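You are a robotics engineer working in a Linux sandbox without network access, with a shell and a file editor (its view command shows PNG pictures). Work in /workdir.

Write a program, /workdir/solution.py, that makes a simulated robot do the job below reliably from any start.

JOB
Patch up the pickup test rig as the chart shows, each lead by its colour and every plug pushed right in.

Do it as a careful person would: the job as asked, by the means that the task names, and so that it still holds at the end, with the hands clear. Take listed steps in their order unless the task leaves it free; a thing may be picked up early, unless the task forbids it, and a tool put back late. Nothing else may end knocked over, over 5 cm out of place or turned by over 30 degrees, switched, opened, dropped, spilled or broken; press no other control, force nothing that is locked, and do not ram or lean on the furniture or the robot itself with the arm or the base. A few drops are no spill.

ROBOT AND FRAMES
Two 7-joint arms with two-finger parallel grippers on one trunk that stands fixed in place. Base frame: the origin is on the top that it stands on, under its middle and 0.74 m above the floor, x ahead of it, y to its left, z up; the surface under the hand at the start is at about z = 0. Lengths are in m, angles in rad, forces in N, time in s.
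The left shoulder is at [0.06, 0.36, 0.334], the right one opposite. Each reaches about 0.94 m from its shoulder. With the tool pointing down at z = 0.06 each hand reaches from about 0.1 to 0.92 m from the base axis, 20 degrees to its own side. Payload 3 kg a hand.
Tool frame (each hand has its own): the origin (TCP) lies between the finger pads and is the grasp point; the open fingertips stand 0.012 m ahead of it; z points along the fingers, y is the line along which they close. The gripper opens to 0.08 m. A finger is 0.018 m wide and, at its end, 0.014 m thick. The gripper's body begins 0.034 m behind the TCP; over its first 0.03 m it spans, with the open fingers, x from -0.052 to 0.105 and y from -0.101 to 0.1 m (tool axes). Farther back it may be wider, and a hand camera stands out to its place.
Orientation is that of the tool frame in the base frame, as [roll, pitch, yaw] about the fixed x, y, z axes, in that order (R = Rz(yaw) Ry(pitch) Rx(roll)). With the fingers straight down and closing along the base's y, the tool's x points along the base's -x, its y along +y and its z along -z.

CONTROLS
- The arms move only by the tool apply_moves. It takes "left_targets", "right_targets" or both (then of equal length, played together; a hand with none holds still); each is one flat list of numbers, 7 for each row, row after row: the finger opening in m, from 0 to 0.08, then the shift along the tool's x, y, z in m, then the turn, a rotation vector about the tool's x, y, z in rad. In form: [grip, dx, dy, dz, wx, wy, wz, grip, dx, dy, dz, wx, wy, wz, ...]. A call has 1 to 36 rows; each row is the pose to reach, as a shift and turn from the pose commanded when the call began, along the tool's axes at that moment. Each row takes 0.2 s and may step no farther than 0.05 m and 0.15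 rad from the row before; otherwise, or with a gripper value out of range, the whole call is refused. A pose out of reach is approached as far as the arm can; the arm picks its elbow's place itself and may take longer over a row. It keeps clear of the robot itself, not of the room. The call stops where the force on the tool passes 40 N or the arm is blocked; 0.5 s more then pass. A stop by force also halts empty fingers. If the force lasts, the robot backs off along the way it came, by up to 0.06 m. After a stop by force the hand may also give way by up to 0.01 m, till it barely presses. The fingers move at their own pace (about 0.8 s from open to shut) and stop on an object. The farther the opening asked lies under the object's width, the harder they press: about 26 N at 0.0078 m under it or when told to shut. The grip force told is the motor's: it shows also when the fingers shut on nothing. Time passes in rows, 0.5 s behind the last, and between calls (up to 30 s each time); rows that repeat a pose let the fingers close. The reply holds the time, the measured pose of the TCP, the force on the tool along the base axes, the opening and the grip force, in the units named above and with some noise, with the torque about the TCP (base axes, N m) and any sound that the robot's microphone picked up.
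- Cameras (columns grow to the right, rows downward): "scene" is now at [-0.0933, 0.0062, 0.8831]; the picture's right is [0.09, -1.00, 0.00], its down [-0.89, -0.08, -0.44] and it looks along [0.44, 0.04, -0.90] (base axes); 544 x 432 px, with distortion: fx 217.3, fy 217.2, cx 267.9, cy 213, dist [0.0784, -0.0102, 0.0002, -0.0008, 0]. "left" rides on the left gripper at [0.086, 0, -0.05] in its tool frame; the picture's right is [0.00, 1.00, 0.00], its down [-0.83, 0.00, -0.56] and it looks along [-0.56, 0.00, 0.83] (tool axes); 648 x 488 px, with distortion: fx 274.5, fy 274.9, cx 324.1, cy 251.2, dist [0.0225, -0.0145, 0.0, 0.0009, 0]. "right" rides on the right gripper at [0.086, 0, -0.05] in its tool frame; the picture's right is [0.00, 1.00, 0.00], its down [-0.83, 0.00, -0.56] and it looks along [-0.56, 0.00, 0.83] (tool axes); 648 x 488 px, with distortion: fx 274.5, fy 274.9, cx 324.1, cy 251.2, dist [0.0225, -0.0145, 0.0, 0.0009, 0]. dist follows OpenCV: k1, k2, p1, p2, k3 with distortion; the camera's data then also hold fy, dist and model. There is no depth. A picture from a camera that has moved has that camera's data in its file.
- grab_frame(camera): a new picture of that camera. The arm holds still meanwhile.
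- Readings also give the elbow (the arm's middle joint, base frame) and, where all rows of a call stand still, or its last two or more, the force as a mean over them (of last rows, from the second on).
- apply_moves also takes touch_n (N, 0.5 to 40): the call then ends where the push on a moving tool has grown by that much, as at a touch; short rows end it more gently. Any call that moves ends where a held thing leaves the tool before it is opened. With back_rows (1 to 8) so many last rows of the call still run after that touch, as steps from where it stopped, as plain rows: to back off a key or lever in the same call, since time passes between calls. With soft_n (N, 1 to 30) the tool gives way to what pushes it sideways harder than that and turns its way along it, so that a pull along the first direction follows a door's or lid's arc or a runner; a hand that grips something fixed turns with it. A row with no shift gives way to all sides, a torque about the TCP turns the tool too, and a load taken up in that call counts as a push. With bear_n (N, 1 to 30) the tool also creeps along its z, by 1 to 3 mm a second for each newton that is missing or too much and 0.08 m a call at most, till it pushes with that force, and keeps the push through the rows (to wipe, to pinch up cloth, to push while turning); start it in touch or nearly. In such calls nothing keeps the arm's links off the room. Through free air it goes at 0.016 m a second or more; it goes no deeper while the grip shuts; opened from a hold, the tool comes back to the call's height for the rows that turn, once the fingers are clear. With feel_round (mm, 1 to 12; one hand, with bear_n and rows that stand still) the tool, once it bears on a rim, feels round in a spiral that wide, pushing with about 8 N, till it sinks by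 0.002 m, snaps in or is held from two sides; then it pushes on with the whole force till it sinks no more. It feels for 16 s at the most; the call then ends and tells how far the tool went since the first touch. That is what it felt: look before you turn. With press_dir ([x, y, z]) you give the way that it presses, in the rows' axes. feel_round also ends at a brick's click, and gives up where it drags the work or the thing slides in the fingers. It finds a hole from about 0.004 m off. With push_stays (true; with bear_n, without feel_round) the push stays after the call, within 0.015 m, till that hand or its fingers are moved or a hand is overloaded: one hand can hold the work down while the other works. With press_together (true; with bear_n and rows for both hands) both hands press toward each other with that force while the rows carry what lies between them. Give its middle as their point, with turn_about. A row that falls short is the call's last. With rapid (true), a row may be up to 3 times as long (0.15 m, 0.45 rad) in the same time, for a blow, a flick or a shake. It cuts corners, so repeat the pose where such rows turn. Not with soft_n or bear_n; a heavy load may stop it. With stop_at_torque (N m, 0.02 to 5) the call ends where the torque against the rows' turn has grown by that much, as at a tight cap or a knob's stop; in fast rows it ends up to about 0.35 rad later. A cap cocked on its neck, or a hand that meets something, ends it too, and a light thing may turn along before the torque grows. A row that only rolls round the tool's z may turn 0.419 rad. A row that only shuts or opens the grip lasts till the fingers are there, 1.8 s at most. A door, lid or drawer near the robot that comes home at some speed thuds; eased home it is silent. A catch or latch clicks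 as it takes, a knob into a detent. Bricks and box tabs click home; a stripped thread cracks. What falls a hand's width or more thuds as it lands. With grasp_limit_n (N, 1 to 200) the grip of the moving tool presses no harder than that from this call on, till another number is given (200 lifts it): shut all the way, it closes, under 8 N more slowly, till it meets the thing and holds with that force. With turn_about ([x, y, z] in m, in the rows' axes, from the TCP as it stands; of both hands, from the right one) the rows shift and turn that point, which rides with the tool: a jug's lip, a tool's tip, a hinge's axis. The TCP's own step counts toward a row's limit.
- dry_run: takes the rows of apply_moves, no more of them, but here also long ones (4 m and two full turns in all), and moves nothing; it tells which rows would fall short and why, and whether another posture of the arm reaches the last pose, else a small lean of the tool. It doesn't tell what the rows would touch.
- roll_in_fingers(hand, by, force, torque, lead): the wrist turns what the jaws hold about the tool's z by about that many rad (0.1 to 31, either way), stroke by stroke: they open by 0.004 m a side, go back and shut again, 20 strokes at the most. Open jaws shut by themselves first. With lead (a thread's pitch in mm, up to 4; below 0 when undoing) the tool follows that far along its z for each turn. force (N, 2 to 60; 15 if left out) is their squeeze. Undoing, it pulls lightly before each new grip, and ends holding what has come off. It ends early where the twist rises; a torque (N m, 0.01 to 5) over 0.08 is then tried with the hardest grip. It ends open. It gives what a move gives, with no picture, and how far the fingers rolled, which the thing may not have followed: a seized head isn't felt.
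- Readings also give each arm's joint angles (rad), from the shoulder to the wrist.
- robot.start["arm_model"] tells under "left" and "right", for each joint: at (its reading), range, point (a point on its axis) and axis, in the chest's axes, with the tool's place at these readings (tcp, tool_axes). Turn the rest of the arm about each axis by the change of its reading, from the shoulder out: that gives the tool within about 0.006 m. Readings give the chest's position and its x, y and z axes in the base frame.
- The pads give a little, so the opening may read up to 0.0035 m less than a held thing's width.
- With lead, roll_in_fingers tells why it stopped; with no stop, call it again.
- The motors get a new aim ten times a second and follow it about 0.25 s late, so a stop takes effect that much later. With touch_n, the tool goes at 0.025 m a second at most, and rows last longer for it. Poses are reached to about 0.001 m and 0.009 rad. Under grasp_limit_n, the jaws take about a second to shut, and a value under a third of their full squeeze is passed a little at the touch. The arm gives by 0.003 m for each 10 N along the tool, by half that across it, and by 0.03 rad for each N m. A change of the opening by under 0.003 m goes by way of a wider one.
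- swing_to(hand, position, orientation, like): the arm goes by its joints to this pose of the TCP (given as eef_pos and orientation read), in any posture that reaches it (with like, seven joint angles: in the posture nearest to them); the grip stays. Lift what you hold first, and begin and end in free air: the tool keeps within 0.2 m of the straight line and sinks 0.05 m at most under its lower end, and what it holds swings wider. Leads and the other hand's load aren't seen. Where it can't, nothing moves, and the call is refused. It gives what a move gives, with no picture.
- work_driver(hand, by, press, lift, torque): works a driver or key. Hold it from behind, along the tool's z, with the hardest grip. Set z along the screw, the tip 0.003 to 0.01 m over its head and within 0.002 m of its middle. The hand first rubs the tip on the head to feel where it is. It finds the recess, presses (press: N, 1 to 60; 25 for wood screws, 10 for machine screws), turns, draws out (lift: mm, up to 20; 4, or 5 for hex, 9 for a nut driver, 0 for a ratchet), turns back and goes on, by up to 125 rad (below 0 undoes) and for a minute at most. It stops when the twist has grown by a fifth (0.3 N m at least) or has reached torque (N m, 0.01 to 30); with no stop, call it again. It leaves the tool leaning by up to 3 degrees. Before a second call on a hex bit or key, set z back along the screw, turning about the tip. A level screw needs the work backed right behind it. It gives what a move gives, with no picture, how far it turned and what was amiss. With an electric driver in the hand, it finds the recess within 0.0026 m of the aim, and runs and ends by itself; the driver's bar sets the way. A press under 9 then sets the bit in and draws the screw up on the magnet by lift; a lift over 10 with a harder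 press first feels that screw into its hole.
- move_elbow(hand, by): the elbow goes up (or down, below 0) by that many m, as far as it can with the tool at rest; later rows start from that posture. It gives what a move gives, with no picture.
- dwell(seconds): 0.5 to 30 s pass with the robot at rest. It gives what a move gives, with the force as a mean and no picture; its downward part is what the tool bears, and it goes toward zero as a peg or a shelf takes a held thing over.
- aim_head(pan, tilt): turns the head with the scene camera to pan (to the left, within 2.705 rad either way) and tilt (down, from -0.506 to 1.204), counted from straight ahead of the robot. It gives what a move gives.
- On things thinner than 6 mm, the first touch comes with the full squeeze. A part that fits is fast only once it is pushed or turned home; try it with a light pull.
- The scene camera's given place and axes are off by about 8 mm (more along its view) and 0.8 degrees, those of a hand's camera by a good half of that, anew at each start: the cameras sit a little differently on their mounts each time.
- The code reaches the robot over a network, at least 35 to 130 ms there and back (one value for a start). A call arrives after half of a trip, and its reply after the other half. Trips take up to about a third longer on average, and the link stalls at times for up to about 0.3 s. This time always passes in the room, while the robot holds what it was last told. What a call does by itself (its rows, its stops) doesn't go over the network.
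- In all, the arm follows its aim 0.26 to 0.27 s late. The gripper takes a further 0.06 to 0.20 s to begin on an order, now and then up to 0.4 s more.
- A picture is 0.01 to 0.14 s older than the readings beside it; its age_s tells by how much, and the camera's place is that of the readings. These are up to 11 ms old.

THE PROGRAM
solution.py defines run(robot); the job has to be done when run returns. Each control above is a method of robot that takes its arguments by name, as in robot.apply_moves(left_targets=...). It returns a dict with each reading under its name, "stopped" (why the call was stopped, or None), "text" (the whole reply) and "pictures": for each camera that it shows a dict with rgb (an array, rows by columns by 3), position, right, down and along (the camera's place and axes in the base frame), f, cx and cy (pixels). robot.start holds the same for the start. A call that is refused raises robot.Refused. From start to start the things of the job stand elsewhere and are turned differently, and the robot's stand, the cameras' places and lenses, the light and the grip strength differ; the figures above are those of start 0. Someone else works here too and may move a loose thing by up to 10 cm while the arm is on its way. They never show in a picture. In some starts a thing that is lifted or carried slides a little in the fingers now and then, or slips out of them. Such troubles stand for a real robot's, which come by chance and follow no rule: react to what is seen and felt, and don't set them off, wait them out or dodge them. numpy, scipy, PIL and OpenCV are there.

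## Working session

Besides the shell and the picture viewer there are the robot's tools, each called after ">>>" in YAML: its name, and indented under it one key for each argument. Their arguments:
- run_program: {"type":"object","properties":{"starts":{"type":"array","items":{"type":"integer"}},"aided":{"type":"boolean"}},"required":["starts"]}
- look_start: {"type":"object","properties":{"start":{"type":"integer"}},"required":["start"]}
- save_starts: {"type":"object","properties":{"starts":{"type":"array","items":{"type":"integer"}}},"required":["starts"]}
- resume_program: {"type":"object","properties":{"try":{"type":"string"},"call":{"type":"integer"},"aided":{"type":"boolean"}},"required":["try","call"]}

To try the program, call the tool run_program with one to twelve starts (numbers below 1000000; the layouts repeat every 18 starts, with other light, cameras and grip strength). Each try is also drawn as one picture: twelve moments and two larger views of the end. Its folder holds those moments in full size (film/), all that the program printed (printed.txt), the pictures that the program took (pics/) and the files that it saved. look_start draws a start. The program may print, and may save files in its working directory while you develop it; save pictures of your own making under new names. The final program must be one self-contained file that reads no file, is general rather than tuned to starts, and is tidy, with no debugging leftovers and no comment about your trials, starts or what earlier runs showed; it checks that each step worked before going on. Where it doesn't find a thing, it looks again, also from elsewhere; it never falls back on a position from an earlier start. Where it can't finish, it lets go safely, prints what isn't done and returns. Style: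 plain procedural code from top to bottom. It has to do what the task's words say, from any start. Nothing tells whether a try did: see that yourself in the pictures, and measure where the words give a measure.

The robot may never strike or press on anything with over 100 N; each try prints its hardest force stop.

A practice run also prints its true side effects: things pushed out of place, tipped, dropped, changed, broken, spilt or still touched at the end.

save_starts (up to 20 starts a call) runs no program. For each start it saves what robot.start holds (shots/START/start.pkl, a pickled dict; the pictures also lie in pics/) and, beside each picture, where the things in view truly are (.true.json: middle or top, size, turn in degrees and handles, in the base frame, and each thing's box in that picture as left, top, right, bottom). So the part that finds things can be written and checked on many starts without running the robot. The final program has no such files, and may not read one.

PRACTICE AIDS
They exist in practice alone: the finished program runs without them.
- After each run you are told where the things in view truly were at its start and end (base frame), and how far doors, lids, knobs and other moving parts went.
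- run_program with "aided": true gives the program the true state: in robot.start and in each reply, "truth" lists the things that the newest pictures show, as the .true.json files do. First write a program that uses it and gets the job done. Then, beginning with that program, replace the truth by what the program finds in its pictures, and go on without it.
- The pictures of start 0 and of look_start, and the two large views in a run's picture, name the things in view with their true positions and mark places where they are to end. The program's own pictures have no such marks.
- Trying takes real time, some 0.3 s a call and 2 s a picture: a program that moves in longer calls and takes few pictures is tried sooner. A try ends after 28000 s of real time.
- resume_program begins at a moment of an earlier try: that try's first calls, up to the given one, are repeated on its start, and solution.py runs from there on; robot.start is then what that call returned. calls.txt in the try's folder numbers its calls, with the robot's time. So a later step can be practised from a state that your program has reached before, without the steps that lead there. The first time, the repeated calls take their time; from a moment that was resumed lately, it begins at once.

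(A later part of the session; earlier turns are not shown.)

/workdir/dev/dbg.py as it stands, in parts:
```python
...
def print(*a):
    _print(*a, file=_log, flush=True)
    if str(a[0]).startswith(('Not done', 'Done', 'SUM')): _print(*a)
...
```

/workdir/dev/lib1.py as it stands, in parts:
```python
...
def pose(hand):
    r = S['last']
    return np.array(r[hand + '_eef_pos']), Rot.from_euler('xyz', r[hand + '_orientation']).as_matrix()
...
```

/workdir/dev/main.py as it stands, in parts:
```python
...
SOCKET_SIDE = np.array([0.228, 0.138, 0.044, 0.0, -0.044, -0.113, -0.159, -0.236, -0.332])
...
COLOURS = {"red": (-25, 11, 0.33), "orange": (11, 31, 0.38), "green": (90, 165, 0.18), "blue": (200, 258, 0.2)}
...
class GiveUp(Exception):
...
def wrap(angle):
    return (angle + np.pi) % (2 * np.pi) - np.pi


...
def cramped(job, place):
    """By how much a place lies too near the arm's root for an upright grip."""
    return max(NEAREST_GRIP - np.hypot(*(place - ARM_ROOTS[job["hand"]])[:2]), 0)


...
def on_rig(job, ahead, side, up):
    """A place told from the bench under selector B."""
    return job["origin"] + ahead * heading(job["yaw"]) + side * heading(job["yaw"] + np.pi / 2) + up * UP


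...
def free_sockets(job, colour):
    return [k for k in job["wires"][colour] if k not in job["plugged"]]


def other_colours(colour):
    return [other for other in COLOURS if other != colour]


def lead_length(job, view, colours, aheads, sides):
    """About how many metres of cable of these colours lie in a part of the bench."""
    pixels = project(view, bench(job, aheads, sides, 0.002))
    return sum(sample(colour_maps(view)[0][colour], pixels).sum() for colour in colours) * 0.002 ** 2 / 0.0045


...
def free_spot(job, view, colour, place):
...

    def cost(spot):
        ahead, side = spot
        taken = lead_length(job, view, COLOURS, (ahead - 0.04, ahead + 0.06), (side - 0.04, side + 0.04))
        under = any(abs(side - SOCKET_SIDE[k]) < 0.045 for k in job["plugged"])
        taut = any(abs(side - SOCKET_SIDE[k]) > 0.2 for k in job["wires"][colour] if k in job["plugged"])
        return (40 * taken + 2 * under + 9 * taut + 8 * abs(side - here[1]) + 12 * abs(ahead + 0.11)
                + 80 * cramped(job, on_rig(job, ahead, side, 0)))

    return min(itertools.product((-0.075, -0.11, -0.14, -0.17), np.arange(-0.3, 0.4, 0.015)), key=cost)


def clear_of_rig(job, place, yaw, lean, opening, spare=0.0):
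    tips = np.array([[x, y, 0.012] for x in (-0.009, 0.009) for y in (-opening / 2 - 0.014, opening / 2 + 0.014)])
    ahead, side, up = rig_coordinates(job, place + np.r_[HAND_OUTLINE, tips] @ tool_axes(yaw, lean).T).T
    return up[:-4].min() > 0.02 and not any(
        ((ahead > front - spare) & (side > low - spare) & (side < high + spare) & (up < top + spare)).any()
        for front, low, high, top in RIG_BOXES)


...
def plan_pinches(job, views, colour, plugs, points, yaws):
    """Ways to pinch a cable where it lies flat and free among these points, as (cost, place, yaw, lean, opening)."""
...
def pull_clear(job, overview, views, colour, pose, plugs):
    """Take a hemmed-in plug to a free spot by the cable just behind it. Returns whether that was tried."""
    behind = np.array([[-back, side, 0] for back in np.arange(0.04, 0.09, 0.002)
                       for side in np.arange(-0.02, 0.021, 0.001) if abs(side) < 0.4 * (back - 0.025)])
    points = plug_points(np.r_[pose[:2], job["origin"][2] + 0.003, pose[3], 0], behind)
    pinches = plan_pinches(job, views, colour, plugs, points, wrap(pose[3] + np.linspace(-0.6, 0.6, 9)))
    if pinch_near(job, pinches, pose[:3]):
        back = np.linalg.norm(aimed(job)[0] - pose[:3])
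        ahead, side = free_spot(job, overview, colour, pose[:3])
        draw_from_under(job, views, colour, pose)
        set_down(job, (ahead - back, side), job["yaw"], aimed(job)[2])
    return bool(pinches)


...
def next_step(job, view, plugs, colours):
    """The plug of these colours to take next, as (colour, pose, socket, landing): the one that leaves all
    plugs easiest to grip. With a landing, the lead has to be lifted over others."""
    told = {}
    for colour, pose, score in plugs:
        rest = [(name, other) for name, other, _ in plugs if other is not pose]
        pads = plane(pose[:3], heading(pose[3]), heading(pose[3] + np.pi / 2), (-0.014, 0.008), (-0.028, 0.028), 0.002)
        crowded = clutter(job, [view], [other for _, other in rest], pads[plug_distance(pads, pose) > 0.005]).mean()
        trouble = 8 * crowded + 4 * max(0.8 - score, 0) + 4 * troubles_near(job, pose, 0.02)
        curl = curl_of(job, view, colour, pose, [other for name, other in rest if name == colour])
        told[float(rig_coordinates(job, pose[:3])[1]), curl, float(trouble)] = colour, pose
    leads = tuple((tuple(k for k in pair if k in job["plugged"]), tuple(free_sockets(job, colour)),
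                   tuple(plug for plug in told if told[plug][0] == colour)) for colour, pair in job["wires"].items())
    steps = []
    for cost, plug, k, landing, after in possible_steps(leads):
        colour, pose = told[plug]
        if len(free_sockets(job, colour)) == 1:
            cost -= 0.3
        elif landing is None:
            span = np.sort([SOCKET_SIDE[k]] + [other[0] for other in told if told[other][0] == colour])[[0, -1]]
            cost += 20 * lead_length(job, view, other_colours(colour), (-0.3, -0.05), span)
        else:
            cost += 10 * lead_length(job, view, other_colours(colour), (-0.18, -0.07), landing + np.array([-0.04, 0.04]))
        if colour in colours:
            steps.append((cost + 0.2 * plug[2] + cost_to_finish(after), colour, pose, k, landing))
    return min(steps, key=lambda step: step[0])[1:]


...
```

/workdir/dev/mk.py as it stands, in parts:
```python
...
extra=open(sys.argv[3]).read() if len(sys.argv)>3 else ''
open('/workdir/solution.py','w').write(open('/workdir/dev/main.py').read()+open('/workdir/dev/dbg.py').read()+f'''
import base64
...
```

```bash
cd /workdir && cat dev/dbg.py dev/fault.py dev/t24.py dev/lg.py dev/pk.py; nproc
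```

```text
# ======== development wrapper
import pickle, time
np.set_printoptions(suppress=True, precision=4, linewidth=200)
_print = print
_log = open('log.txt', 'w')
def print(*a):
    _print(*a, file=_log, flush=True)
    if str(a[0]).startswith(('Not done', 'Done', 'SUM')): _print(*a)
DBG = {'n': 0, 'truth': [], 'tag': ''}
class Spy:
    def __init__(s, r): s.r = r; s.start = r.start; s.Refused = r.Refused; s.n = 0
    def __getattr__(s, name):
        f = getattr(s.r, name)
        def g(**kw):
            out = f(**kw); s.n += 1
            if out.get('truth'): DBG['truth'] = out['truth']
            if name == 'apply_moves':
                h = 'left' if 'left_targets' in kw else 'right'
                print(f"    #{s.n} {out['time_s']} {h[0]} n{len(kw[h+'_targets'])//7}", out[h + '_eef_pos'], 'F', out[h + '_contact_force'], 'g', out[h + '_finger_gap'], 'q', np.round(out[h + '_joint angles'], 1), kw.get('touch_n', ''), (out['stopped'] or '').replace('the force on the tool changed by as much as was asked; the commanded pose now li','TOUCH')[:70], out.get('heard', ''),
                      [k + ':' + str(out[k])[:150] for k in out if not k.startswith(('left_', 'right_', 'left joints', 'right joints', 'time', 'chest', 'head ', 'heard', 'stopped', 'text', 'pictures', 'truth'))] or '')
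            elif name == 'swing_to': print(f"    #{s.n} {out['time_s']} swing", out[kw['hand'] + '_eef_pos'], out[kw['hand'] + '_joint angles'], out['stopped'])
            elif name == 'dry_run' and 'short' in out['text']: print('    dry', out['text'][:200])
            return out
        return g
def true_plugs(colour):
    out = []
    for t in DBG['truth']:
        if t['name'] == colour + ' jack plug': out.append((t['centre'], t['yaw'] - 90, t['tilt']))
    return out
def _wrap(name, show):
    f = globals()[name]
    def g(*a, **k):
        t = time.process_time(); old = DBG['tag']; DBG['tag'] = name
        r = f(*a, **k); DBG['tag'] = old
        try: print(name, show(a, r), f'[{time.process_time()-t:.1f}s]')
        except Exception as e: print(name, 'dbg error', repr(e))
        return r
    globals()[name] = g
_look = look
def look(job):
    v = _look(job); DBG['n'] += 1
    d = {k: x for k, x in v.items() if k not in ('image', 'rgb')}
    d.update(png=cv2.imencode('.png', v['rgb'])[1], tag=DBG['tag'], truth=DBG['truth'], tool=tool_pose(job), call=job['robot'].n, job={k: x for k, x in job.items() if k != 'robot'}, extra=DBG.get('extra'))
    pickle.dump(d, open(f"v{DBG['n']:03d}.pk", 'wb'))
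    print(f"    view v{DBG['n']:03d} {DBG['tag']}")
    return v
def P(p): return f'({p[0]:.4f} {p[1]:.4f} {p[2]:.4f} y{np.degrees(p[3]):.0f} p{np.degrees(p[4]):.1f})'
def TC(p): return (p[:3] + 0.0135 * heading(p[3], p[4])).round(4)
_wrap('adjust', lambda a, r: f"n {len(a[1])} fix {r[0]*1000} med {np.median(r[1]):.2f} max {r[1].max():.2f} origin {a[0]['origin']} yaw {a[0]['yaw']:.4f}")
_wrap('calibrate', lambda a, r: f"{r} dev {(rig_coordinates(a[0], a[0]['sockets']) - np.c_[np.zeros(9), SOCKET_SIDE, np.full(9, .03)]).T.round(4).tolist()}")
_wrap('wires_on_chart', lambda a, r: r)
_wrap('spot_plugs', lambda a, r: ' '.join(f'{c[0]}({p[0]:.3f} {p[1]:.3f} {np.degrees(p[3]):.0f} s{s:.2f})' for c, p, s in r))
_wrap('next_step', lambda a, r: f'{r[0]} {P(r[1])} > {r[2]} landing {r[3]}')
_wrap('fit_plug', lambda a, r: f'{P(r[0])} {r[1].round(2)} centre {TC(r[0])} true {true_plugs(a[2])}')
_wrap('examine', lambda a, r: None if r[0] is None else [round(float(pattern_score(v, a[1], r[0])), 2) for v in r[1]])
_wrap('plan_grasps', lambda a, r: [f'{g:.1f}' for g in sorted(g[0] for g in r)[:1]])
_wrap('reachable_grasp', lambda a, r: r and f'cost {[g[0] for g in a[1] if g[1] is r[0]][0]:.2f} {r[0]} yaw {np.degrees(r[1]):.0f} lean {r[2]} open {r[3]:.3f}')
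_wrap('pick', lambda a, r: None if r is None else P(r))
_wrap('measure_hold', lambda a, r: None if r is None else P(r))
_wrap('seat_gap', lambda a, r: f'{a[3]} {r if r is None else round(r * 1000, 2)}')
_wrap('enter', lambda a, r: r[1])
_wrap('survey', lambda a, r: ' '.join(f'{c[0]}({p[0]:.3f} {p[1]:.3f} {np.degrees(p[3]):.0f} s{s:.2f})' for c, p, s in r[0]))
for _n in ('carry', 'press_home', 'lay_out_anew', 'pull_clear', 'pinch_near', 'start_over', 'set_down', 'check_seats', 'free_spot'): _wrap(_n, lambda a, r: r)
_run = run
def run(robot):
    _run(Spy(robot))

# ======== fault injection: the fingers lose the plug now and then
_move = move
FAULT = {'left': 3, 'rng': None}
def move(job, *way, **options):
    r = _move(job, *way, **options)
    if FAULT['rng'] is None: FAULT['rng'] = np.random.default_rng(int(job['robot'].start['pictures']['left']['rgb'].sum()) % 100000)
    if DBG['tag'] in ('carry', 'enter') and FAULT['left'] and holding(job) and FAULT['rng'].random() < 0.06:
        FAULT['left'] -= 1
        print('DROP', DBG['tag'], aimed(job)[0])
        _move(job, aimed(job), grip=0.018); _move(job, aimed(job), grip=0.0)
    return r
# draw the planned near pinch and free spot for examine views: RUN:first examine view
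import sys,re; sys.path.insert(0,'/workdir/dev')
from pk import *; import main as M; from main import *
ims=[]
for a in sys.argv[1:]:
    run,n=a.split(':'); n=int(n)
    vs=[load(f'/workdir/runs/{run}/v{k:03d}.pk') for k in (n,n+1)]; job=dict(vs[0]['job'],troubles=[])
    k=n-1
    while load(f'/workdir/runs/{run}/v{k-1:03d}.pk')['tag']=='survey': k-=1
    ov=load(f'/workdir/runs/{run}/v{k:03d}.pk')
    L=open(f'/workdir/runs/{run}/log.txt').read(); i=L.index(f'view v{n:03d}'); m=re.search(r'fit_plug \((\S+) (\S+) (\S+) y(\S+) p(\S+)\)',L[i:])
    colour=re.findall(r'next_step (\w+)',L[:i])[-1]
    pose=np.array([float(x) for x in m.groups()]); pose[3:]=np.radians(pose[3:])
    others=[p for c,p,s in spot_plugs(job,ov) if s>.6 and np.linalg.norm(p[:2]-pose[:2])>.008]
    im=np.ascontiguousarray(upright(ov)[::-1,::-1]); rec={}
    def pn(job,pinches,near):
        if not pinches: return False
        c,p,y,l,o=min(pinches,key=lambda p:p[0]+15*np.linalg.norm(p[1]-near)); rec['c']=round(c,2),len(pinches); job['aim']={'left':(p,tool_axes(y,l),y)}
        for s in (-1,1):
            q=np.array([p*[1,1,0]+x*heading(y)+s*w*heading(y+np.pi/2) for x,w in ((-.009,o/2),(.009,o/2),(.009,o/2+.014),(-.009,o/2+.014))])
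            cv2.polylines(im,[project(ov,q).round().astype(int)],1,(0,255,255))
        return True
    def sd(job,spot,yaw,lean):
        cv2.arrowedLine(im,*[tuple(project(ov,on_rig(job,spot[0]+d,spot[1],0)).round().astype(int)) for d in (0,.1)],(255,0,255))
    M.pinch_near=pn; M.set_down=sd; M.move=lambda *a,**k: rec.update(back=1)
    M.pull_clear(job,ov,vs,colour,pose,others+[pose]); rec2=dict(rec); M.draw_from_under(job,vs,colour,pose)
    print(a,colour,rec, 'best grasp',min([g[0] for g in plan_grasps(job,pose,vs,others,5)],default=None))
    ims.append(cv2.resize(im[::-1,::-1][130:430,150:630],None,fx=1,fy=1))
montage(ims,3)
import sys,re
for run in sys.argv[1:]:
    print('==',run); out=''; t=0; call=0; last=''
    for l in open(f'/workdir/runs/{run}/log.txt'):
        l=l.rstrip()
        if l.startswith('    view'):
            m=l.split()
            tag=m[2] if len(m)>2 else ''
            if tag=='survey': out+=(f'\n#{call} {m[1]}' if last!='survey' else f',{m[1][1:]}')
            last=tag
        elif l.startswith('next_step'):
            m=re.match(r'next_step (\w+) \((.*?)\) > (\d) landing (\S+)',l); v=m[2].split()
            out+=f' {m[1]}>{m[3]} ({v[0][:5]} {v[1][:-1]} {v[3]})'+(f' L{float(m[4]):.2f}' if m[4]!='None' else '')
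        elif l.startswith('calibrate F'): out+=' CAL-FAIL'
        elif l.startswith('examine None'): out+=' EXAM-NONE'
        elif l.startswith('reachable_grasp'): out+=' g:'+(l.split()[2][:3] if 'cost' in l else 'NONE')
        elif l.startswith('pick None'): out+=' PICK-NONE'
        elif l.startswith('measure_hold'):
            v=l.split()
            out+=' HOLD-NONE' if v[1]=='None' else f' h({float(v[1][1:])*1000:.0f},{float(v[3])*1000:.0f},{v[5][1:-1]})'
        elif l.startswith('seat_gap'): out+=' s'+l.split()[1]+':'+l.split()[2]
        elif l.startswith(('carry F','enter F','press_home F')): out+=' '+l.split()[0].upper()+'-F'
        elif l.startswith(('tug','lay_out','pull_clear T','pinch_near T','set_down','start_over','DROP')): out+=' '+l.split()[0].upper()+(l[4:] if l.startswith('DROP') else '')
        elif 'dbg error' in l: out+=' ['+l+']'
        elif l.startswith('    #'):
            call=l.split()[0][1:]; t=l.split()[1]
            if 'TOUCH' in l:
                m=re.search(r'\] (\d+) stopped',l); z=re.search(r'n\d+ \[.*?, .*?, (.*?)\]',l)[1]
                out+=f' T{m[1]}'+(f'@{z}' if m[1] in '45' else '')+('s' if 'snap' in l else '')
            elif 'stopped' in l: out+=' STOP('+l[l.index('stopped'):].split(': ')[1][:22]+')'
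            elif 'reach' in l: out+=' SHORT'
            elif 'swing' in l: out+=' sw'
            elif 'snap' in l: out+=' snap'
            for w in ('pop','thud'):
                if w in l: out+=' '+w.upper()
        elif l.startswith(('Not done','Done')): out+=f'\n{l} t={t} calls={call}'
    print(out)
import pickle,glob,cv2,numpy as np,sys
def load(path):
    d=pickle.load(open(path,'rb')); d['rgb']=cv2.imdecode(d['png'],1)
    d['image']=cv2.GaussianBlur(d['rgb'].astype(np.float32),(0,0),0.6); d['path']=path
    return d
def upright(d,gamma=.7):
    im=d['rgb'][::-1,::-1,::-1].astype(float)*d.get('balance',np.ones(3))[::-1]
    return (255*(np.clip(im,0,255)/255.)**gamma).astype('u1').copy()
def montage(ims,cols,out='/workdir/pics/m0.png'):
    ims=list(ims)
    while len(ims)%cols: ims.append(ims[0]*0)
    cv2.imwrite(out,np.vstack([np.hstack(ims[i:i+cols]) for i in range(0,len(ims),cols)]))
if __name__=='__main__':
    cols=int(sys.argv[1]); sc=float(sys.argv[2]); crop=[int(x) for x in sys.argv[3].split(',')] if sys.argv[3]!='-' else [0,0,648,488]
    ims=[];run=None
    for n in sys.argv[4:]:
        if not n.isdigit(): run=n; continue
        d=load(f'/workdir/runs/{run}/v{int(n):03d}.pk')
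        im=cv2.resize(upright(d)[crop[1]:crop[3],crop[0]:crop[2]],None,fx=sc,fy=sc,interpolation=cv2.INTER_CUBIC if sc>1 else cv2.INTER_AREA)
        cv2.putText(im,f'{run} v{n} {d["tag"]}',(3,14),0,.45,(0,255,255),1); ims.append(im)
    montage(ims,cols)
2
```

```bash
cd /workdir && python - <<'E'
s=open('dev/main.py').read()
old=s[s.index("    def cost(spot):\n        ahead, side = spot"):s.index("def clear_of_rig")]
new='''    def cost(spot):
        ahead, side = spot
        taken = lead_length(job, view, COLOURS, (ahead - 0.04, ahead + 0.06), (side - 0.04, side + 0.04))
        under = any(abs(side - SOCKET_SIDE[k]) < 0.045 for k in job["plugged"])
        crossed = sum((side - SOCKET_SIDE[k]) * (here[1] - SOCKET_SIDE[k]) < 0 for k in job["plugged"])
        looped = any(SOCKET_SIDE[right] < side < SOCKET_SIDE[left] for left, right in job["wires"].values()
                     if left in job["plugged"] and right in job["plugged"])
        taut = any(abs(side - SOCKET_SIDE[k]) > 0.2 for k in job["wires"][colour] if k in job["plugged"])
        return (40 * taken + 2 * under + 0.5 * crossed + 2 * looped + 9 * taut + 8 * abs(side - here[1])
                + 12 * abs(ahead + 0.12) + 80 * cramped(job, on_rig(job, ahead, side, 0)))

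    return min(itertools.product((-0.085, -0.11, -0.14, -0.17), np.arange(-0.3, 0.4, 0.015)), key=cost)


'''
s=s.replace(old,new)
s=s.replace('''    pinches = plan_pinches(job, views, colour, plugs, points, wrap(pose[3] + np.linspace(-0.6, 0.6, 9)))
''','''    pinches = plan_pinches(job, views, colour, plugs, points, wrap(pose[3] + np.linspace(-0.6, 0.6, 9)))
    pinches = [pinch for pinch in pinches if pinch[0] < 0.6]
''')
s=s.replace('''            cost += 10 * lead_length(job, view, other_colours(colour), (-0.18, -0.07), landing + np.array([-0.04, 0.04]))
''','''            span = (landing - 0.04, landing + 0.04)
            cost += 10 * lead_length(job, view, other_colours(colour), (-0.18, -0.07), span)
''')
open('dev/main.py','w').write(s)
E
awk 'length>120' dev/main.py; grep -h "t24" ~/.bash_history 2>/dev/null | tail -1; ls runs | head -80; for j in $(ls -td /tmp/bash_jobs.*/* | head -12); do grep -l "best grasp" $j/stdout; done
```

```text
002_start1
003_start0
004_start0
005_start0
006_start0
007_start0
007_start1
008_start10
008_start15
008_start16
008_start2
008_start3
008_start6
009_start1
009_start15
009_start6
010_start0
010_start10
010_start15
010_start16
010_start3
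010_start6
011_start1
011_start10
011_start11
011_start12
011_start15
011_start3
011_start4
011_start5
011_start6
011_start7
011_start8
011_start9
012_start105
012_start13
012_start14
012_start17
012_start20
012_start201
012_start24
012_start25
012_start34
012_start42
012_start54
012_start88
013_start24
016_start320
016_start321
016_start324
016_start328
016_start330
016_start338
```

```bash
cd /workdir && python dev/t24.py 016_start324:115 016_start324:75 013_start24:37 2>&1 | tail; python dev/lg.py 016_start324 | head -40
```

```text
016_start324:115 green {} best grasp None
016_start324:75 green {'c': (np.float32(0.02), 40), 'back': 1} best grasp None
013_start24:37 orange {} best grasp 4.699127197265625
== 016_start324

#29 v010 red>0 (0.400 -0.104 y15) L0.33 g:0.0 h(4,-9,-6.2) DROP enter [0.4139 0.29   0.0383] HOLD-NONE ENTER-F SET_DOWN sw
#66 v015 red>0 (0.416 0.290 y7) g:0.0 h(4,-6,-9.8) T20s sw
#96 v020 green>4 (0.323 -0.141 y-75) g:NONE
#103 v023 orange>6 (0.364 0.074 y-8) L-0.06 g:0.3 h(3,-9,-13.4) T20s
#133 v028 orange>7 (0.352 0.038 y52) g:0.3 T5@0.0144 h(3,-9,-13.9) T20s sw
#164 v033 sw,034 sw,035 green>5 (0.305 -0.150 y-68) L-0.01 g:NONE
#181 v038,039,040 green>5 (0.305 -0.150 y-68) L-0.01 g:NONE
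#192 v043,044,045 green>5 (0.305 -0.150 y-68) L-0.01 g:NONE
#203 v048,049,050 s4:None s4:None s5:None s5:None g:-3. T4@0.0184 SET_DOWN TUG
#236 v057,058 sw,059 blue>3 (0.377 0.177 y7) g:0.0 h(4,-9,-6.8) T20s
#268 v064 blue>1 (0.356 0.200 y37) g:0.0 h(6,-9,-6.8) T20s
#295 v069 green>5 (0.357 -0.014 y-75) L-0.01 g:0.0 h(4,-9,-6.8) T20s
#325 v074 green>4 (0.381 0.072 y75) g:NONE
#332 v077 green>4 (0.379 0.072 y75) g:NONE
#339 v080,081,082 s4:None s4:None POP green>5 (0.452 -0.051 y-0) L-0.01 h(5,-9,-6.9) T20s START_OVER
#373 v087 sw,088 sw,089 red>2 (0.376 0.413 y37) g:0.0 h(4,-8,-6.7) T20s
#410 v094,095 sw,096 green>4 (0.369 0.072 y82) g:4.3 DROP carry [0.3663 0.0678 0.0854] CARRY-F SET_DOWN STOP(the force on the tool ) STOP(the force on the tool ) STOP(the force on the tool ) STOP(the force on the tool )
#441 v100 green>4 (0.364 0.110 y90) g:5.3 T4@0.0367 STOP(the force on the tool ) SET_DOWN STOP(the force on the tool ) STOP(the force on the tool ) STOP(the force on the tool ) STOP(the force on the tool ) sw
#515 v104,105 green>4 (0.382 0.048 y52) g:0.3 T8 CARRY-F SET_DOWN STOP(the force on the tool ) STOP(the force on the tool ) sw
#543 v109 s4:None s4:None POP green>4 (0.452 -0.051 y-0) L-0.14 h(5,-7,-6.7) T20s START_OVER
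#574 v114 green>5 (0.432 -0.014 y-45) g:NONE
#581 v117 green>5 (0.432 -0.014 y-45) g:NONE
#588 v120 s5:None s5:None POP green>5 (0.452 0.017 y-0) L-0.01 DROP carry [0.3447 0.0489 0.2104] THUD CARRY-F SET_DOWN START_OVER sw
#614 v124 green>5 (0.348 0.020 y15) L-0.01 g:0.0 h(3,-7,-6.7) T20s
#644 v129 green>4 (0.328 0.130 y52) g:1.6 h(6,-3,-10.8) T20s s0:1.0 s1:0.25 s2:0.0 s3:1.5 s4:0.0 s5:0.0 s6:-0.5 s7:-0.75
Done: every plug is right in. t=1101.6 calls=681
```

View /workdir/pics/m0.png

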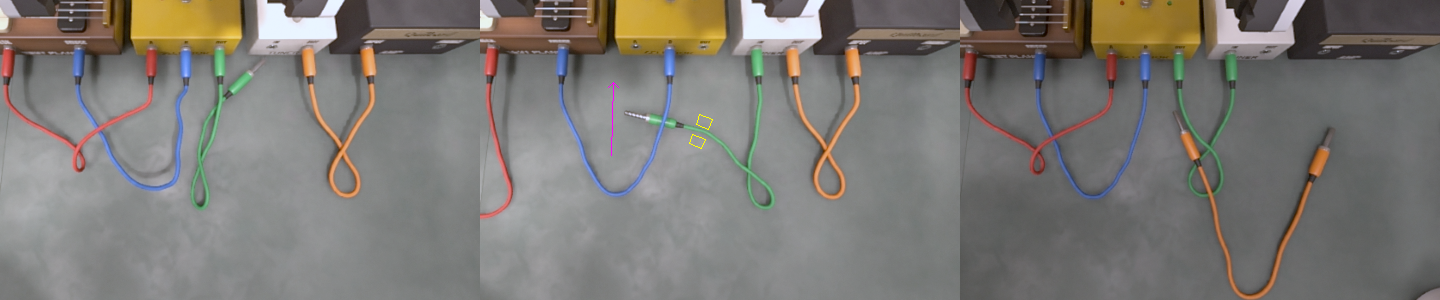

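```bash
cd /workdir && python - <<'E'
s=open('dev/main.py').read()
s=s.replace('''        taken = lead_length(job, view, COLOURS, (ahead - 0.04, ahead + 0.06), (side - 0.04, side + 0.04))
''','''        room = (ahead - 0.04, ahead + 0.06), (side - 0.04, side + 0.04)
        taken = lead_length(job, view, other_colours(colour), *room) + 0.3 * lead_length(job, view, [colour], *room)
''')
open('dev/main.py','w').write(s)
E
python dev/t24.py 016_start324:75 016_start324:21 016_start324:36 016_start324:97 016_start324:101 016_start324:130 2>&1 | tail
```

```text
016_start324:75 green {'c': (np.float32(0.02), 40), 'back': 1} best grasp None
016_start324:21 green {'c': (np.float32(0.01), 148)} best grasp None
016_start324:36 green {'c': (np.float32(0.0), 59), 'back': 1} best grasp None
016_start324:97 green {'c': (np.float32(0.0), 64), 'back': 1} best grasp 4.410792827606201
016_start324:101 green {'c': (np.float32(0.3), 7)} best grasp 0.20000000298023224
016_start324:130 green {'back': 1} best grasp 1.6765341758728027
```

View /workdir/pics/m0.png

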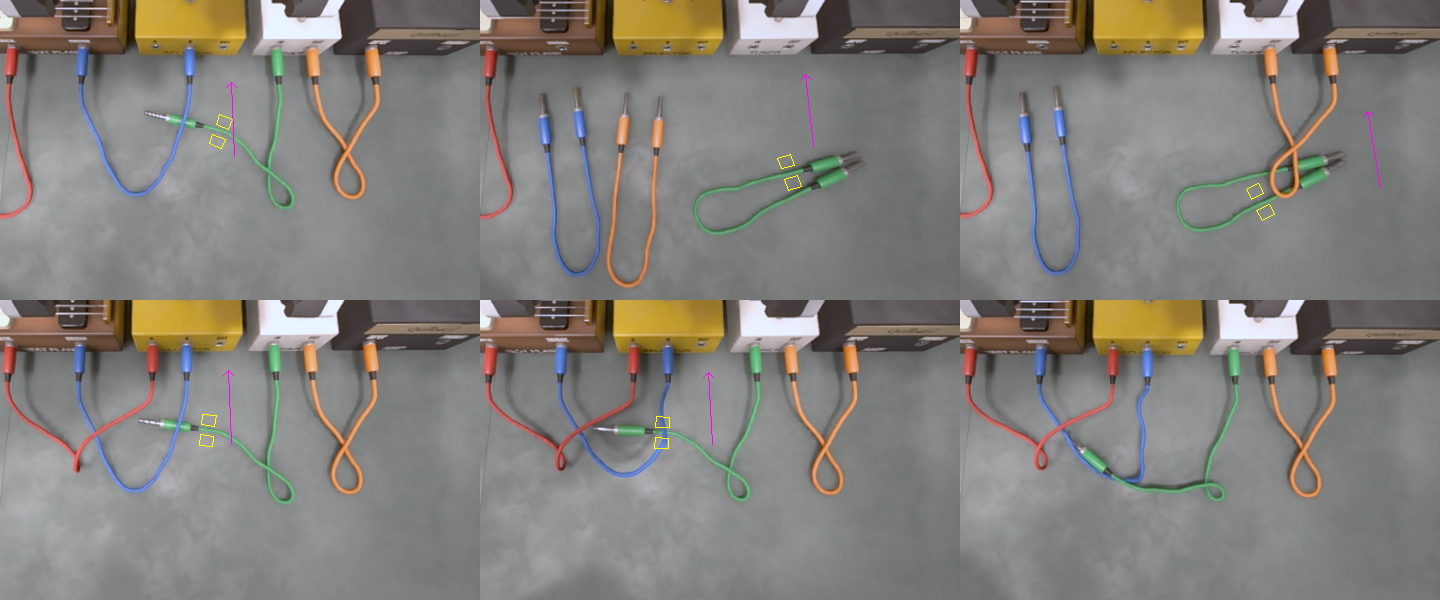

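```bash
cd /workdir && cp dev/main.py dev/main_v6.py && cat dev/main.py dev/dbg.py dev/fault.py > solution.py && python -m pyflakes dev/main.py 2>&1 | head
```

```text
python3.13: No module named pyflakes
```

>>> run_program:
  starts: [306,342,312,303,313,309]

```text
start 306: the program ran to its end; ended at 460 s after 266 calls; force stops 0; side effects: none; picture: runs/017_start306/film.png
truly, at the start (base frame, m): red patch lead middle [0.292, -0.101, 0.003]; red jack plug middle [0.406, -0.055, 0.007], turned 101.0 degrees; red jack plug middle [0.415, -0.1, 0.007], turned 101.0 degrees; blue patch lead middle [0.267, 0.181, 0.003]; blue jack plug middle [0.382, 0.226, 0.007], turned 101.0 degrees; blue jack plug middle [0.39, 0.18, 0.007], turned 101.0 degrees; green patch lead middle [0.18, -0.106, 0.004]; green jack plug middle [0.304, -0.095, 0.007], turned 82.0 degrees; green jack plug middle [0.296, -0.148, 0.007], turned 83.0 degrees; orange patch lead middle [0.258, 0.108, 0.003]; orange jack plug middle [0.382, 0.12, 0.007], turned 85.0 degrees; orange jack plug middle [0.378, 0.074, 0.007], turned 85.0 degrees; patch chart middle [0.686, 0.02, 0.133], turned -90.0 degrees
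truly, at the end (base frame, m): red patch lead middle [0.368, 0.198, 0.024]; red jack plug middle [0.466, 0.106, 0.03], turned 90.0 degrees; red jack plug middle [0.466, 0.29, 0.03], turned 90.0 degrees; blue patch lead middle [0.351, 0.129, 0.016]; blue jack plug middle [0.466, 0.2, 0.03], turned 90.0 degrees; blue jack plug middle [0.466, 0.062, 0.03], turned 90.0 degrees; green patch lead middle [0.347, -0.015, 0.016]; green jack plug middle [0.466, 0.018, 0.03], turned 90.0 degrees; green jack plug middle [0.466, -0.051, 0.03], turned 90.0 degrees; orange patch lead middle [0.347, -0.132, 0.014]; orange jack plug middle [0.466, -0.097, 0.03], turned 90.0 degrees; orange jack plug middle [0.466, -0.174, 0.03], turned 90.0 degrees; pickup leaflet middle [0.579, -0.61, 0.133], turned -90.0 degrees; patch chart middle [0.686, 0.02, 0.133], turned -90.0 degrees; red scrap tray middle [0.33, -0.415, 0.014], turned -90.0 degrees; new copper coil middle [0.3, -0.785, 0.006], turned -82.0 degrees
Done: every plug is right in.

start 342: the program ran to its end; ended at 557 s after 349 calls; force stops 0; side effects: none; picture: runs/017_start342/film.png
truly, at the start (base frame, m): red patch lead middle [0.292, -0.101, 0.003]; red jack plug middle [0.406, -0.055, 0.007], turned 101.0 degrees; red jack plug middle [0.415, -0.1, 0.007], turned 101.0 degrees; blue patch lead middle [0.267, 0.181, 0.003]; blue jack plug middle [0.382, 0.226, 0.007], turned 101.0 degrees; blue jack plug middle [0.39, 0.18, 0.007], turned 101.0 degrees; green patch lead middle [0.18, -0.106, 0.004]; green jack plug middle [0.304, -0.095, 0.007], turned 82.0 degrees; green jack plug middle [0.296, -0.148, 0.007], turned 83.0 degrees; orange patch lead middle [0.258, 0.108, 0.003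]; orange jack plug middle [0.382, 0.12, 0.007], turned 85.0 degrees; orange jack plug middle [0.378, 0.074, 0.007], turned 85.0 degrees; patch chart middle [0.686, 0.02, 0.133], turned -90.0 degrees; red scrap tray middle [0.33, -0.415, 0.014], turned -90.0 degrees
truly, at the end (base frame, m): red patch lead middle [0.367, 0.199, 0.024]; red jack plug middle [0.466, 0.106, 0.03], turned 90.0 degrees; red jack plug middle [0.466, 0.29, 0.03], turned 90.0 degrees; blue patch lead middle [0.35, 0.129, 0.016]; blue jack plug middle [0.466, 0.2, 0.03], turned 90.0 degrees; blue jack plug middle [0.466, 0.062, 0.03], turned 90.0 degrees; green patch lead middle [0.347, -0.014, 0.015]; green jack plug middle [0.466, 0.018, 0.03], turned 90.0 degrees; green jack plug middle [0.466, -0.051, 0.03], turned 90.0 degrees; orange patch lead middle [0.347, -0.131, 0.015]; orange jack plug middle [0.466, -0.097, 0.03], turned 90.0 degrees; orange jack plug middle [0.466, -0.174, 0.03], turned 90.0 degrees; pickup leaflet middle [0.579, -0.61, 0.133], turned -90.0 degrees; patch chart middle [0.686, 0.02, 0.133], turned -90.0 degrees; red scrap tray middle [0.33, -0.415, 0.014], turned -90.0 degrees; new copper coil middle [0.3, -0.785, 0.006], turned -82.0 degrees
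Done: every plug is right in.

start 312: the program ran to its end; ended at 620 s after 369 calls; force stops 0; side effects: none; picture: runs/017_start312/film.png
truly, at the start (base frame, m): red patch lead middle [0.207, -0.053, 0.005]; red jack plug middle [0.332, -0.083, 0.007], turned 68.0 degrees; red jack plug middle [0.288, -0.148, 0.007], turned 52.0 degrees; blue patch lead middle [0.214, 0.15, 0.003]; blue jack plug middle [0.336, 0.172, 0.007], turned 90.0 degrees; blue jack plug middle [0.336, 0.126, 0.007], turned 90.0 degrees; green patch lead middle [0.246, -0.317, 0.003]; green jack plug middle [0.344, -0.242, 0.007], turned 117.0 degrees; green jack plug middle [0.365, -0.283, 0.007], turned 117.0 degrees; orange patch lead middle [0.247, -0.014, 0.005]; orange jack plug middle [0.368, 0.027, 0.007], turned 100.0 degrees; orange jack plug middle [0.368, -0.031, 0.007], turned 96.0 degrees; patch chart middle [0.636, -0.03, 0.133], turned -90.0 degrees; red scrap tray middle [0.28, -0.465, 0.014], turned -90.0 degrees; pickup leaflet middle [0.529, -0.66, 0.133], turned -90.0 degrees
truly, at the end (base frame, m): red patch lead middle [0.315, 0.15, 0.024]; red jack plug middle [0.416, 0.056, 0.03], turned 90.0 degrees; red jack plug middle [0.416, 0.24, 0.03], turned 90.0 degrees; blue patch lead middle [0.3, 0.079, 0.016]; blue jack plug middle [0.416, 0.15, 0.03], turned 90.0 degrees; blue jack plug middle [0.416, 0.012, 0.03], turned 90.0 degrees; green patch lead middle [0.297, -0.07, 0.015]; green jack plug middle [0.416, -0.032, 0.03], turned 90.0 degrees; green jack plug middle [0.416, -0.101, 0.03], turned 90.0 degrees; orange patch lead middle [0.296, -0.184, 0.021]; orange jack plug middle [0.416, -0.224, 0.03], turned -90.0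 degrees; orange jack plug middle [0.417, -0.147, 0.03], turned -90.0 degrees; pickup leaflet middle [0.529, -0.66, 0.133], turned -90.0 degrees; patch chart middle [0.636, -0.03, 0.133], turned -90.0 degrees; red scrap tray middle [0.28, -0.465, 0.014], turned -90.0 degrees; cream pickup cover middle [0.395, -0.87, 0.009], turned -87.0 degrees
Done: every plug is right in.

start 303: the program ran to its end; ended at 539 s after 308 calls; force stops 0; side effects: none; picture: runs/017_start303/film.png
truly, at the start (base frame, m): red patch lead middle [0.252, -0.032, 0.006]; red jack plug middle [0.373, -0.05, 0.007], turned 74.0 degrees; red jack plug middle [0.363, -0.084, 0.007], turned 75.0 degrees; blue patch lead middle [0.269, 0.196, 0.003]; blue jack plug middle [0.389, 0.224, 0.007], turned 92.0 degrees; blue jack plug middle [0.391, 0.178, 0.007], turned 92.0 degrees; green patch lead middle [0.282, -0.222, 0.003]; green jack plug middle [0.399, -0.182, 0.007], turned 98.0 degrees; green jack plug middle [0.406, -0.228, 0.007], turned 98.0 degrees; orange patch lead middle [0.277, 0.012, 0.003]; orange jack plug middle [0.374, 0.087, 0.007], turned 111.0 degrees; orange jack plug middle [0.398, 0.044, 0.007], turned 119.0 degrees; patch chart middle [0.686, 0.02, 0.133], turned -90.0 degrees; red scrap tray middle [0.33, -0.415, 0.014], turned -90.0 degrees
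truly, at the end (base frame, m): red patch lead middle [0.357, 0.196, 0.018]; blue patch lead middle [0.351, 0.129, 0.015]; green patch lead middle [0.347, -0.021, 0.015]; green jack plug middle [0.466, 0.018, 0.03], turned 90.0 degrees; green jack plug middle [0.466, -0.051, 0.03], turned 90.0 degrees; orange patch lead middle [0.353, -0.138, 0.018]; orange jack plug middle [0.466, -0.174, 0.03], turned 90.0 degrees; orange jack plug middle [0.466, -0.097, 0.03], turned 90.0 degrees; pickup leaflet middle [0.579, -0.61, 0.133], turned -90.0 degrees; patch chart middle [0.686, 0.02, 0.133], turned -90.0 degrees; red scrap tray middle [0.33, -0.415, 0.014], turned -90.0 degrees; new copper coil middle [0.3, -0.785, 0.006], turned -82.0 degrees; pickup baseplate middle [0.38, -0.81, 0.009], turned -94.0 degrees; cream pickup cover middle [0.445, -0.82, 0.009], turned -87.0 degrees
Done: every plug is right in.

start 313: the program ran to its end; ended at 530 s after 318 calls; force stops 0; side effects: none; picture: runs/017_start313/film.png
truly, at the start (base frame, m): red patch lead middle [0.238, -0.035, 0.007]; red jack plug middle [0.359, -0.048, 0.007], turned -92.0 degrees; red jack plug middle [0.342, -0.083, 0.008], turned -122.0 degrees; blue patch lead middle [0.238, 0.255, 0.003]; blue jack plug middle [0.351, 0.205, 0.007], turned 55.0 degrees; blue jack plug middle [0.325, 0.167, 0.007], turned 56.0 degrees; green patch lead middle [0.217, -0.109, 0.003]; green jack plug middle [0.34, -0.123, 0.007], turned 73.0 degrees; green jack plug middle [0.326, -0.167, 0.007], turned 73.0 degrees; orange patch lead middle [0.236, 0.034, 0.003]; orange jack plug middle [0.344, 0.079, 0.007], turned 97.0 degrees; orange jack plug middle [0.364, 0.044,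 0.007], turned 104.0 degrees; patch chart middle [0.686, 0.02, 0.133], turned -90.0 degrees
truly, at the end (base frame, m): blue patch lead middle [0.351, 0.129, 0.015]; green patch lead middle [0.354, -0.01, 0.017]; green jack plug middle [0.466, -0.051, 0.03], turned 90.0 degrees; green jack plug middle [0.466, 0.018, 0.03], turned 90.0 degrees; orange patch lead middle [0.347, -0.132, 0.014]; orange jack plug middle [0.466, -0.097, 0.03], turned 90.0 degrees; orange jack plug middle [0.466, -0.174, 0.03], turned 91.0 degrees; pickup leaflet middle [0.579, -0.61, 0.133], turned -90.0 degrees; patch chart middle [0.686, 0.02, 0.133], turned -90.0 degrees; red scrap tray middle [0.33, -0.415, 0.014], turned -90.0 degrees; new copper coil middle [0.3, -0.785, 0.006], turned -82.0 degrees; pickup baseplate middle [0.38, -0.81, 0.009], turned -94.0 degrees; cream pickup cover middle [0.445, -0.82, 0.009], turned -87.0 degrees
Done: every plug is right in.

start 309: the program ran to its end; ended at 537 s after 316 calls; force stops 0; side effects: none; picture: runs/017_start309/film.png
truly, at the start (base frame, m): red patch lead middle [0.265, -0.026, 0.003]; red jack plug middle [0.383, 0.011, 0.007], turned 97.0 degrees; red jack plug middle [0.389, -0.035, 0.007], turned 97.0 degrees; blue patch lead middle [0.264, 0.176, 0.003]; blue jack plug middle [0.378, 0.225, 0.007], turned 102.0 degrees; blue jack plug middle [0.388, 0.18, 0.007], turned 102.0 degrees; green patch lead middle [0.287, -0.209, 0.003]; green jack plug middle [0.388, -0.138, 0.007], turned 114.0 degrees; green jack plug middle [0.407, -0.18, 0.007], turned 114.0 degrees; orange patch lead middle [0.254, 0.038, 0.003]; orange jack plug middle [0.362, 0.1, 0.007], turned 109.0 degrees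; orange jack plug middle [0.377, 0.056, 0.007], turned 109.0 degrees; patch chart middle [0.686, 0.02, 0.133], turned -90.0 degrees
truly, at the end (base frame, m): red patch lead middle [0.367, 0.199, 0.024]; red jack plug middle [0.466, 0.106, 0.03], turned 90.0 degrees; red jack plug middle [0.466, 0.29, 0.03], turned 90.0 degrees; blue patch lead middle [0.351, 0.129, 0.016]; blue jack plug middle [0.466, 0.2, 0.03], turned 90.0 degrees; blue jack plug middle [0.466, 0.062, 0.03], turned 90.0 degrees; green patch lead middle [0.355, -0.01, 0.017]; green jack plug middle [0.466, -0.051, 0.03], turned 90.0 degrees; green jack plug middle [0.466, 0.018, 0.03], turned 90.0 degrees; orange patch lead middle [0.347, -0.132, 0.015]; orange jack plug middle [0.466, -0.097, 0.03], turned 90.0 degrees; orange jack plug middle [0.466, -0.174, 0.03], turned 90.0 degrees; pickup leaflet middle [0.579, -0.61, 0.133], turned -90.0 degrees; patch chart middle [0.686, 0.02, 0.133], turned -90.0 degrees; red scrap tray middle [0.33, -0.415, 0.014], turned -90.0 degrees; new copper coil middle [0.3, -0.785, 0.006], turned -82.0 degrees
Done: every plug is right in.
```

```bash
cd /workdir && python dev/lg.py 017_start306 017_start342 017_start312 017_start303 017_start313 017_start309
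```

```text
== 017_start306

#28 v010 red>0 (0.402 -0.104 y15) L0.33 g:0.0 h(4,-8,-6.0) DROP enter [0.4313 0.2903 0.0372] T20s sw
#63 v015 green>4 (0.349 -0.122 y-60) g:0.0 h(4,-8,-6.5) T20s
#88 v020 green>5 (0.312 -0.141 y-75) g:0.0 h(4,-9,-3.7) T20s sw
#118 v025 orange>6 (0.367 0.120 y-8) L-0.26 g:0.3 h(2,-8,-13.3) DROP enter [ 0.431  -0.0967  0.0378] T20s
#152 v030 orange>7 (0.360 -0.218 y-53) g:0.3 h(0,-7,-14.6) T20s
#178 v035 blue>3 (0.376 0.177 y7) g:0.0 h(3,-8,-6.4) T20s
#203 v040 blue>1 (0.361 0.198 y52) g:0.0 h(4,-8,-6.7) T20s sw
#230 v045 red>2 (0.378 0.407 y37) g:0.0 h(3,-8,-6.4) T20s s0:0.25 s1:0.25 s2:0.5 s3:0.0 s4:0.5 s5:0.25 s6:-0.5 s7:0.25
Done: every plug is right in. t=458.7 calls=264
== 017_start342

#28 v010 red>0 (0.401 -0.102 y7) L0.33 g:0.0 h(3,-8,-6.3) T20s sw
#63 v015 green>4 (0.358 -0.114 y-60) g:0.0 h(3,-8,-6.8) DROP enter [0.4063 0.0178 0.0381] HOLD-NONE ENTER-F SET_DOWN
#93 v020 green>4 (0.409 0.002 y-8) g:0.0 h(3,-7,-6.9) DROP enter [0.4132 0.0178 0.0369] HOLD-NONE ENTER-F SET_DOWN
#122 v025 green>4 (0.413 -0.002 y-15) g:0.0 h(4,-8,-6.5) T20s
#147 v030 green>5 (0.311 -0.135 y-75) g:0.0 T5@0.0135 DROP carry [ 0.3086 -0.1284  0.0551] CARRY-F SET_DOWN
#167 v034 green>5 (0.314 -0.140 y-75) g:0.0 h(2,-9,-7.0) T20s
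#195 v039 orange>6 (0.367 0.121 y0) L-0.26 g:0.3 T5@0.0143 h(3,-9,-14.0) T20s
#229 v044 orange>7 (0.359 -0.215 y-53) g:0.3 h(5,-11,-13.1) T20s
#255 v049 blue>3 (0.376 0.178 y15) g:0.0 T5@0.0134 h(4,-8,-6.7) T20s
#284 v054 blue>1 (0.359 0.197 y52) g:0.0 h(4,-8,-6.6) T20s sw
#314 v059 red>2 (0.373 0.416 y37) g:0.0 h(3,-9,-6.6) T20s s0:0.5 s1:0.0 s2:0.25 s3:0.0 s4:0.0 s5:0.25 s6:0.25 s7:0.0
Done: every plug is right in. t=554.8 calls=347
== 017_start312

#29 v010 red>0 (0.276 -0.141 y-38) L0.33 g:0.0 h(3,-7,-6.6) DROP enter [0.3631 0.2399 0.0368] HOLD-NONE ENTER-F SET_DOWN sw
#65 v015 orange>6 (0.358 -0.044 y-15) g:0.3 DROP carry [ 0.3522 -0.042   0.055 ] CARRY-F SET_DOWN sw
#86 v019 orange>6 (0.361 -0.046 y-15) g:0.3 DROP carry [ 0.3554 -0.0443  0.055 ] CARRY-F SET_DOWN sw
#107 v023 orange>6 (0.361 -0.049 y-8) g:0.5 h(2,-9,-15.2) T20s
#134 v028 orange>7 (0.310 -0.055 y90) g:0.3 h(3,-6,-18.3) T20s sw
#162 v033 red>0 (0.366 0.237 y7) g:0.0 h(3,-7,-11.0) T20s sw
#190 v038 green>5 (0.352 -0.290 y30) L-0.01 SHORT g:0.0 h(4,-8,-6.2) T20s
#223 v043 green>4 (0.313 0.018 y52) g:0.0 h(6,-8,-6.6) snap
#250 v048 blue>3 (0.322 0.126 y0) g:0.0 h(3,-6,-6.6) snap
#278 v053 blue>1 (0.311 0.142 y52) g:0.0 h(4,-8,-6.9) T20s sw
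#308 v058 red>2 (0.344 0.349 y30) g:1.0 SET_DOWN SHORT SHORT sw
#332 v062 red>2 (0.365 0.394 y37) g:0.0 h(4,-8,-6.7) snap s0:-0.25 s1:0.25 s2:-0.25 s3:-0.25 s4:0.5 s5:0.25 s6:0.5 s7:1.25
Done: every plug is right in. t=618.4 calls=367
== 017_start303

#29 v010 red>0 (0.349 -0.080 y-15) L0.33 g:0.0 DROP carry [ 0.3645 -0.079   0.4108] THUD CARRY-F SET_DOWN
#49 v014 red>0 (0.283 -0.100 y67) L0.33 g:2.2 h(-11,-6,-6.3) ENTER-F SHORT SET_DOWN sw
#80 v019 orange>6 (0.385 0.037 y30) g:0.3 h(2,-9,-13.4) T20s
#105 v024 orange>7 (0.351 0.055 y60) g:0.3 h(2,-10,-10.7) T20s sw
#132 v029 red>0 (0.354 0.290 y0) g:0.6 h(4,-6,-4.6) T20s sw
#159 v034 green>5 (0.391 -0.230 y7) L-0.01 g:0.0 h(3,-7,-6.1) T20s sw
#191 v039 green>4 (0.357 0.070 y52) g:0.0 h(3,-8,-6.6) T20s
#216 v044 blue>3 (0.378 0.178 y7) g:0.0 h(2,-6,-7.5) T20s
#243 v049 blue>1 (0.358 0.190 y52) g:0.0 h(2,-7,-7.3) T20s sw
#271 v054 red>2 (0.322 0.401 y90) g:1.5 h(3,-11,-17.8) T20s s0:0.0 s1:0.0 s2:-0.25 s3:0.25 s4:0.0 s5:-0.25 s6:-0.25 s7:0.0
Done: every plug is right in. t=537.1 calls=306
== 017_start313
 sw
#32 v010 red>0 (0.331 -0.075 y-38) L0.33 g:0.9 h(-7,-6,-5.1) T20s sw
#64 v015 green>5 (0.327 -0.118 y-15) g:0.0 DROP carry [ 0.3549 -0.0505  0.0856] CARRY-F SET_DOWN
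#85 v019 green>5 (0.363 -0.054 y-8) g:0.0 h(4,-8,-6.8) DROP enter [ 0.4307 -0.0511  0.0378] T20 T24 snap sw
#117 v024 green>4 (0.334 -0.172 y-60) g:0.0 DROP carry [ 0.331  -0.1667  0.0856] THUD CARRY-F SET_DOWN
#137 v028 green>4 (0.355 -0.178 y-60) g:0.0 h(4,-7,-6.6) T20s
#163 v033 orange>6 (0.330 0.077 y7) L-0.26 g:0.3 h(4,-9,-13.4) T20s
#194 v038 orange>7 (0.350 -0.219 y-53) g:0.3 h(3,-9,-14.1) T20s sw
#224 v043 blue>3 (0.313 0.175 y-38) g:0.6 h(3,-6,-1.6) T20s
#251 v048 blue>1 (0.361 0.198 y52) g:0.0 h(4,-8,-6.7) T20s sw
#279 v053 red>2 (0.328 0.407 y90) g:1.4 h(3,-10,-16.3) T20s s0:-0.25 s1:-0.25 s2:0.25 s3:0.25 s4:0.25 s5:0.0 s6:0.0 s7:0.5
Done: every plug is right in. t=528.7 calls=316
== 017_start309

#28 v010 red>0 (0.373 -0.036 y7) L0.33 g:0.0 h(4,-8,-5.7) DROP enter [0.4132 0.2899 0.0377] HOLD-NONE ENTER-F SET_DOWN sw
#64 v015 red>0 (0.414 0.292 y7) g:0.0 h(4,-6,-7.9) T20s sw
#91 v020 green>5 (0.375 -0.142 y22) g:0.0 h(3,-7,-7.8) T20s
#117 v025 green>4 (0.376 -0.162 y-45) g:0.0 h(4,-10,-7.2) T20s sw
#146 v030 orange>6 (0.348 0.095 y22) L-0.26 g:0.3 h(3,-8,-14.8) T20s
#178 v035 orange>7 (0.351 -0.219 y-53) g:0.3 h(4,-10,-14.3) T20s sw
#205 v040 blue>3 (0.373 0.178 y15) g:0.0 h(4,-8,-6.3) T20s
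#230 v045 blue>1 (0.358 0.199 y52) g:0.0 DROP carry [0.3557 0.1947 0.0847] THUD CARRY-F SET_DOWN sw
#252 v049 blue>1 (0.382 0.193 y52) g:0.0 h(4,-8,-5.0) T20s
#277 v054 red>2 (0.366 0.412 y45) g:0.4 T5@0.0136 h(1,-8,-6.8) T20s s0:0.75 s1:0.25 s2:0.25 s3:0.25 s4:0.75 s5:0.25 s6:0.25 s7:0.75
Done: every plug is right in. t=535.2 calls=314
```

```bash
cd /workdir && cat > dev/fault2.py <<'E'

# ======== fault injection: pretend that some plugs offer no grasp
_plan = plan_grasps
F2 = {'n': 0}
def plan_grasps(job, pose, views, others, k):
    F2['n'] += 1
    if F2['n'] in (2, 5, 8, 11):
        print('DROP nograsp'); return []
    return _plan(job, pose, views, others, k)
_patch = patch_one
def patch_one(job):
    if F2['n'] == 3 and not F2.get('laid'):
        F2['laid'] = 1
        loose = [c for c in COLOURS if len(free_sockets(job, c)) == 2]
        if loose: job['fails'][loose[-1]] = 4
    return _patch(job)
E
cat dev/main.py dev/dbg.py dev/fault2.py > solution.py
```

```text
(no output)
```

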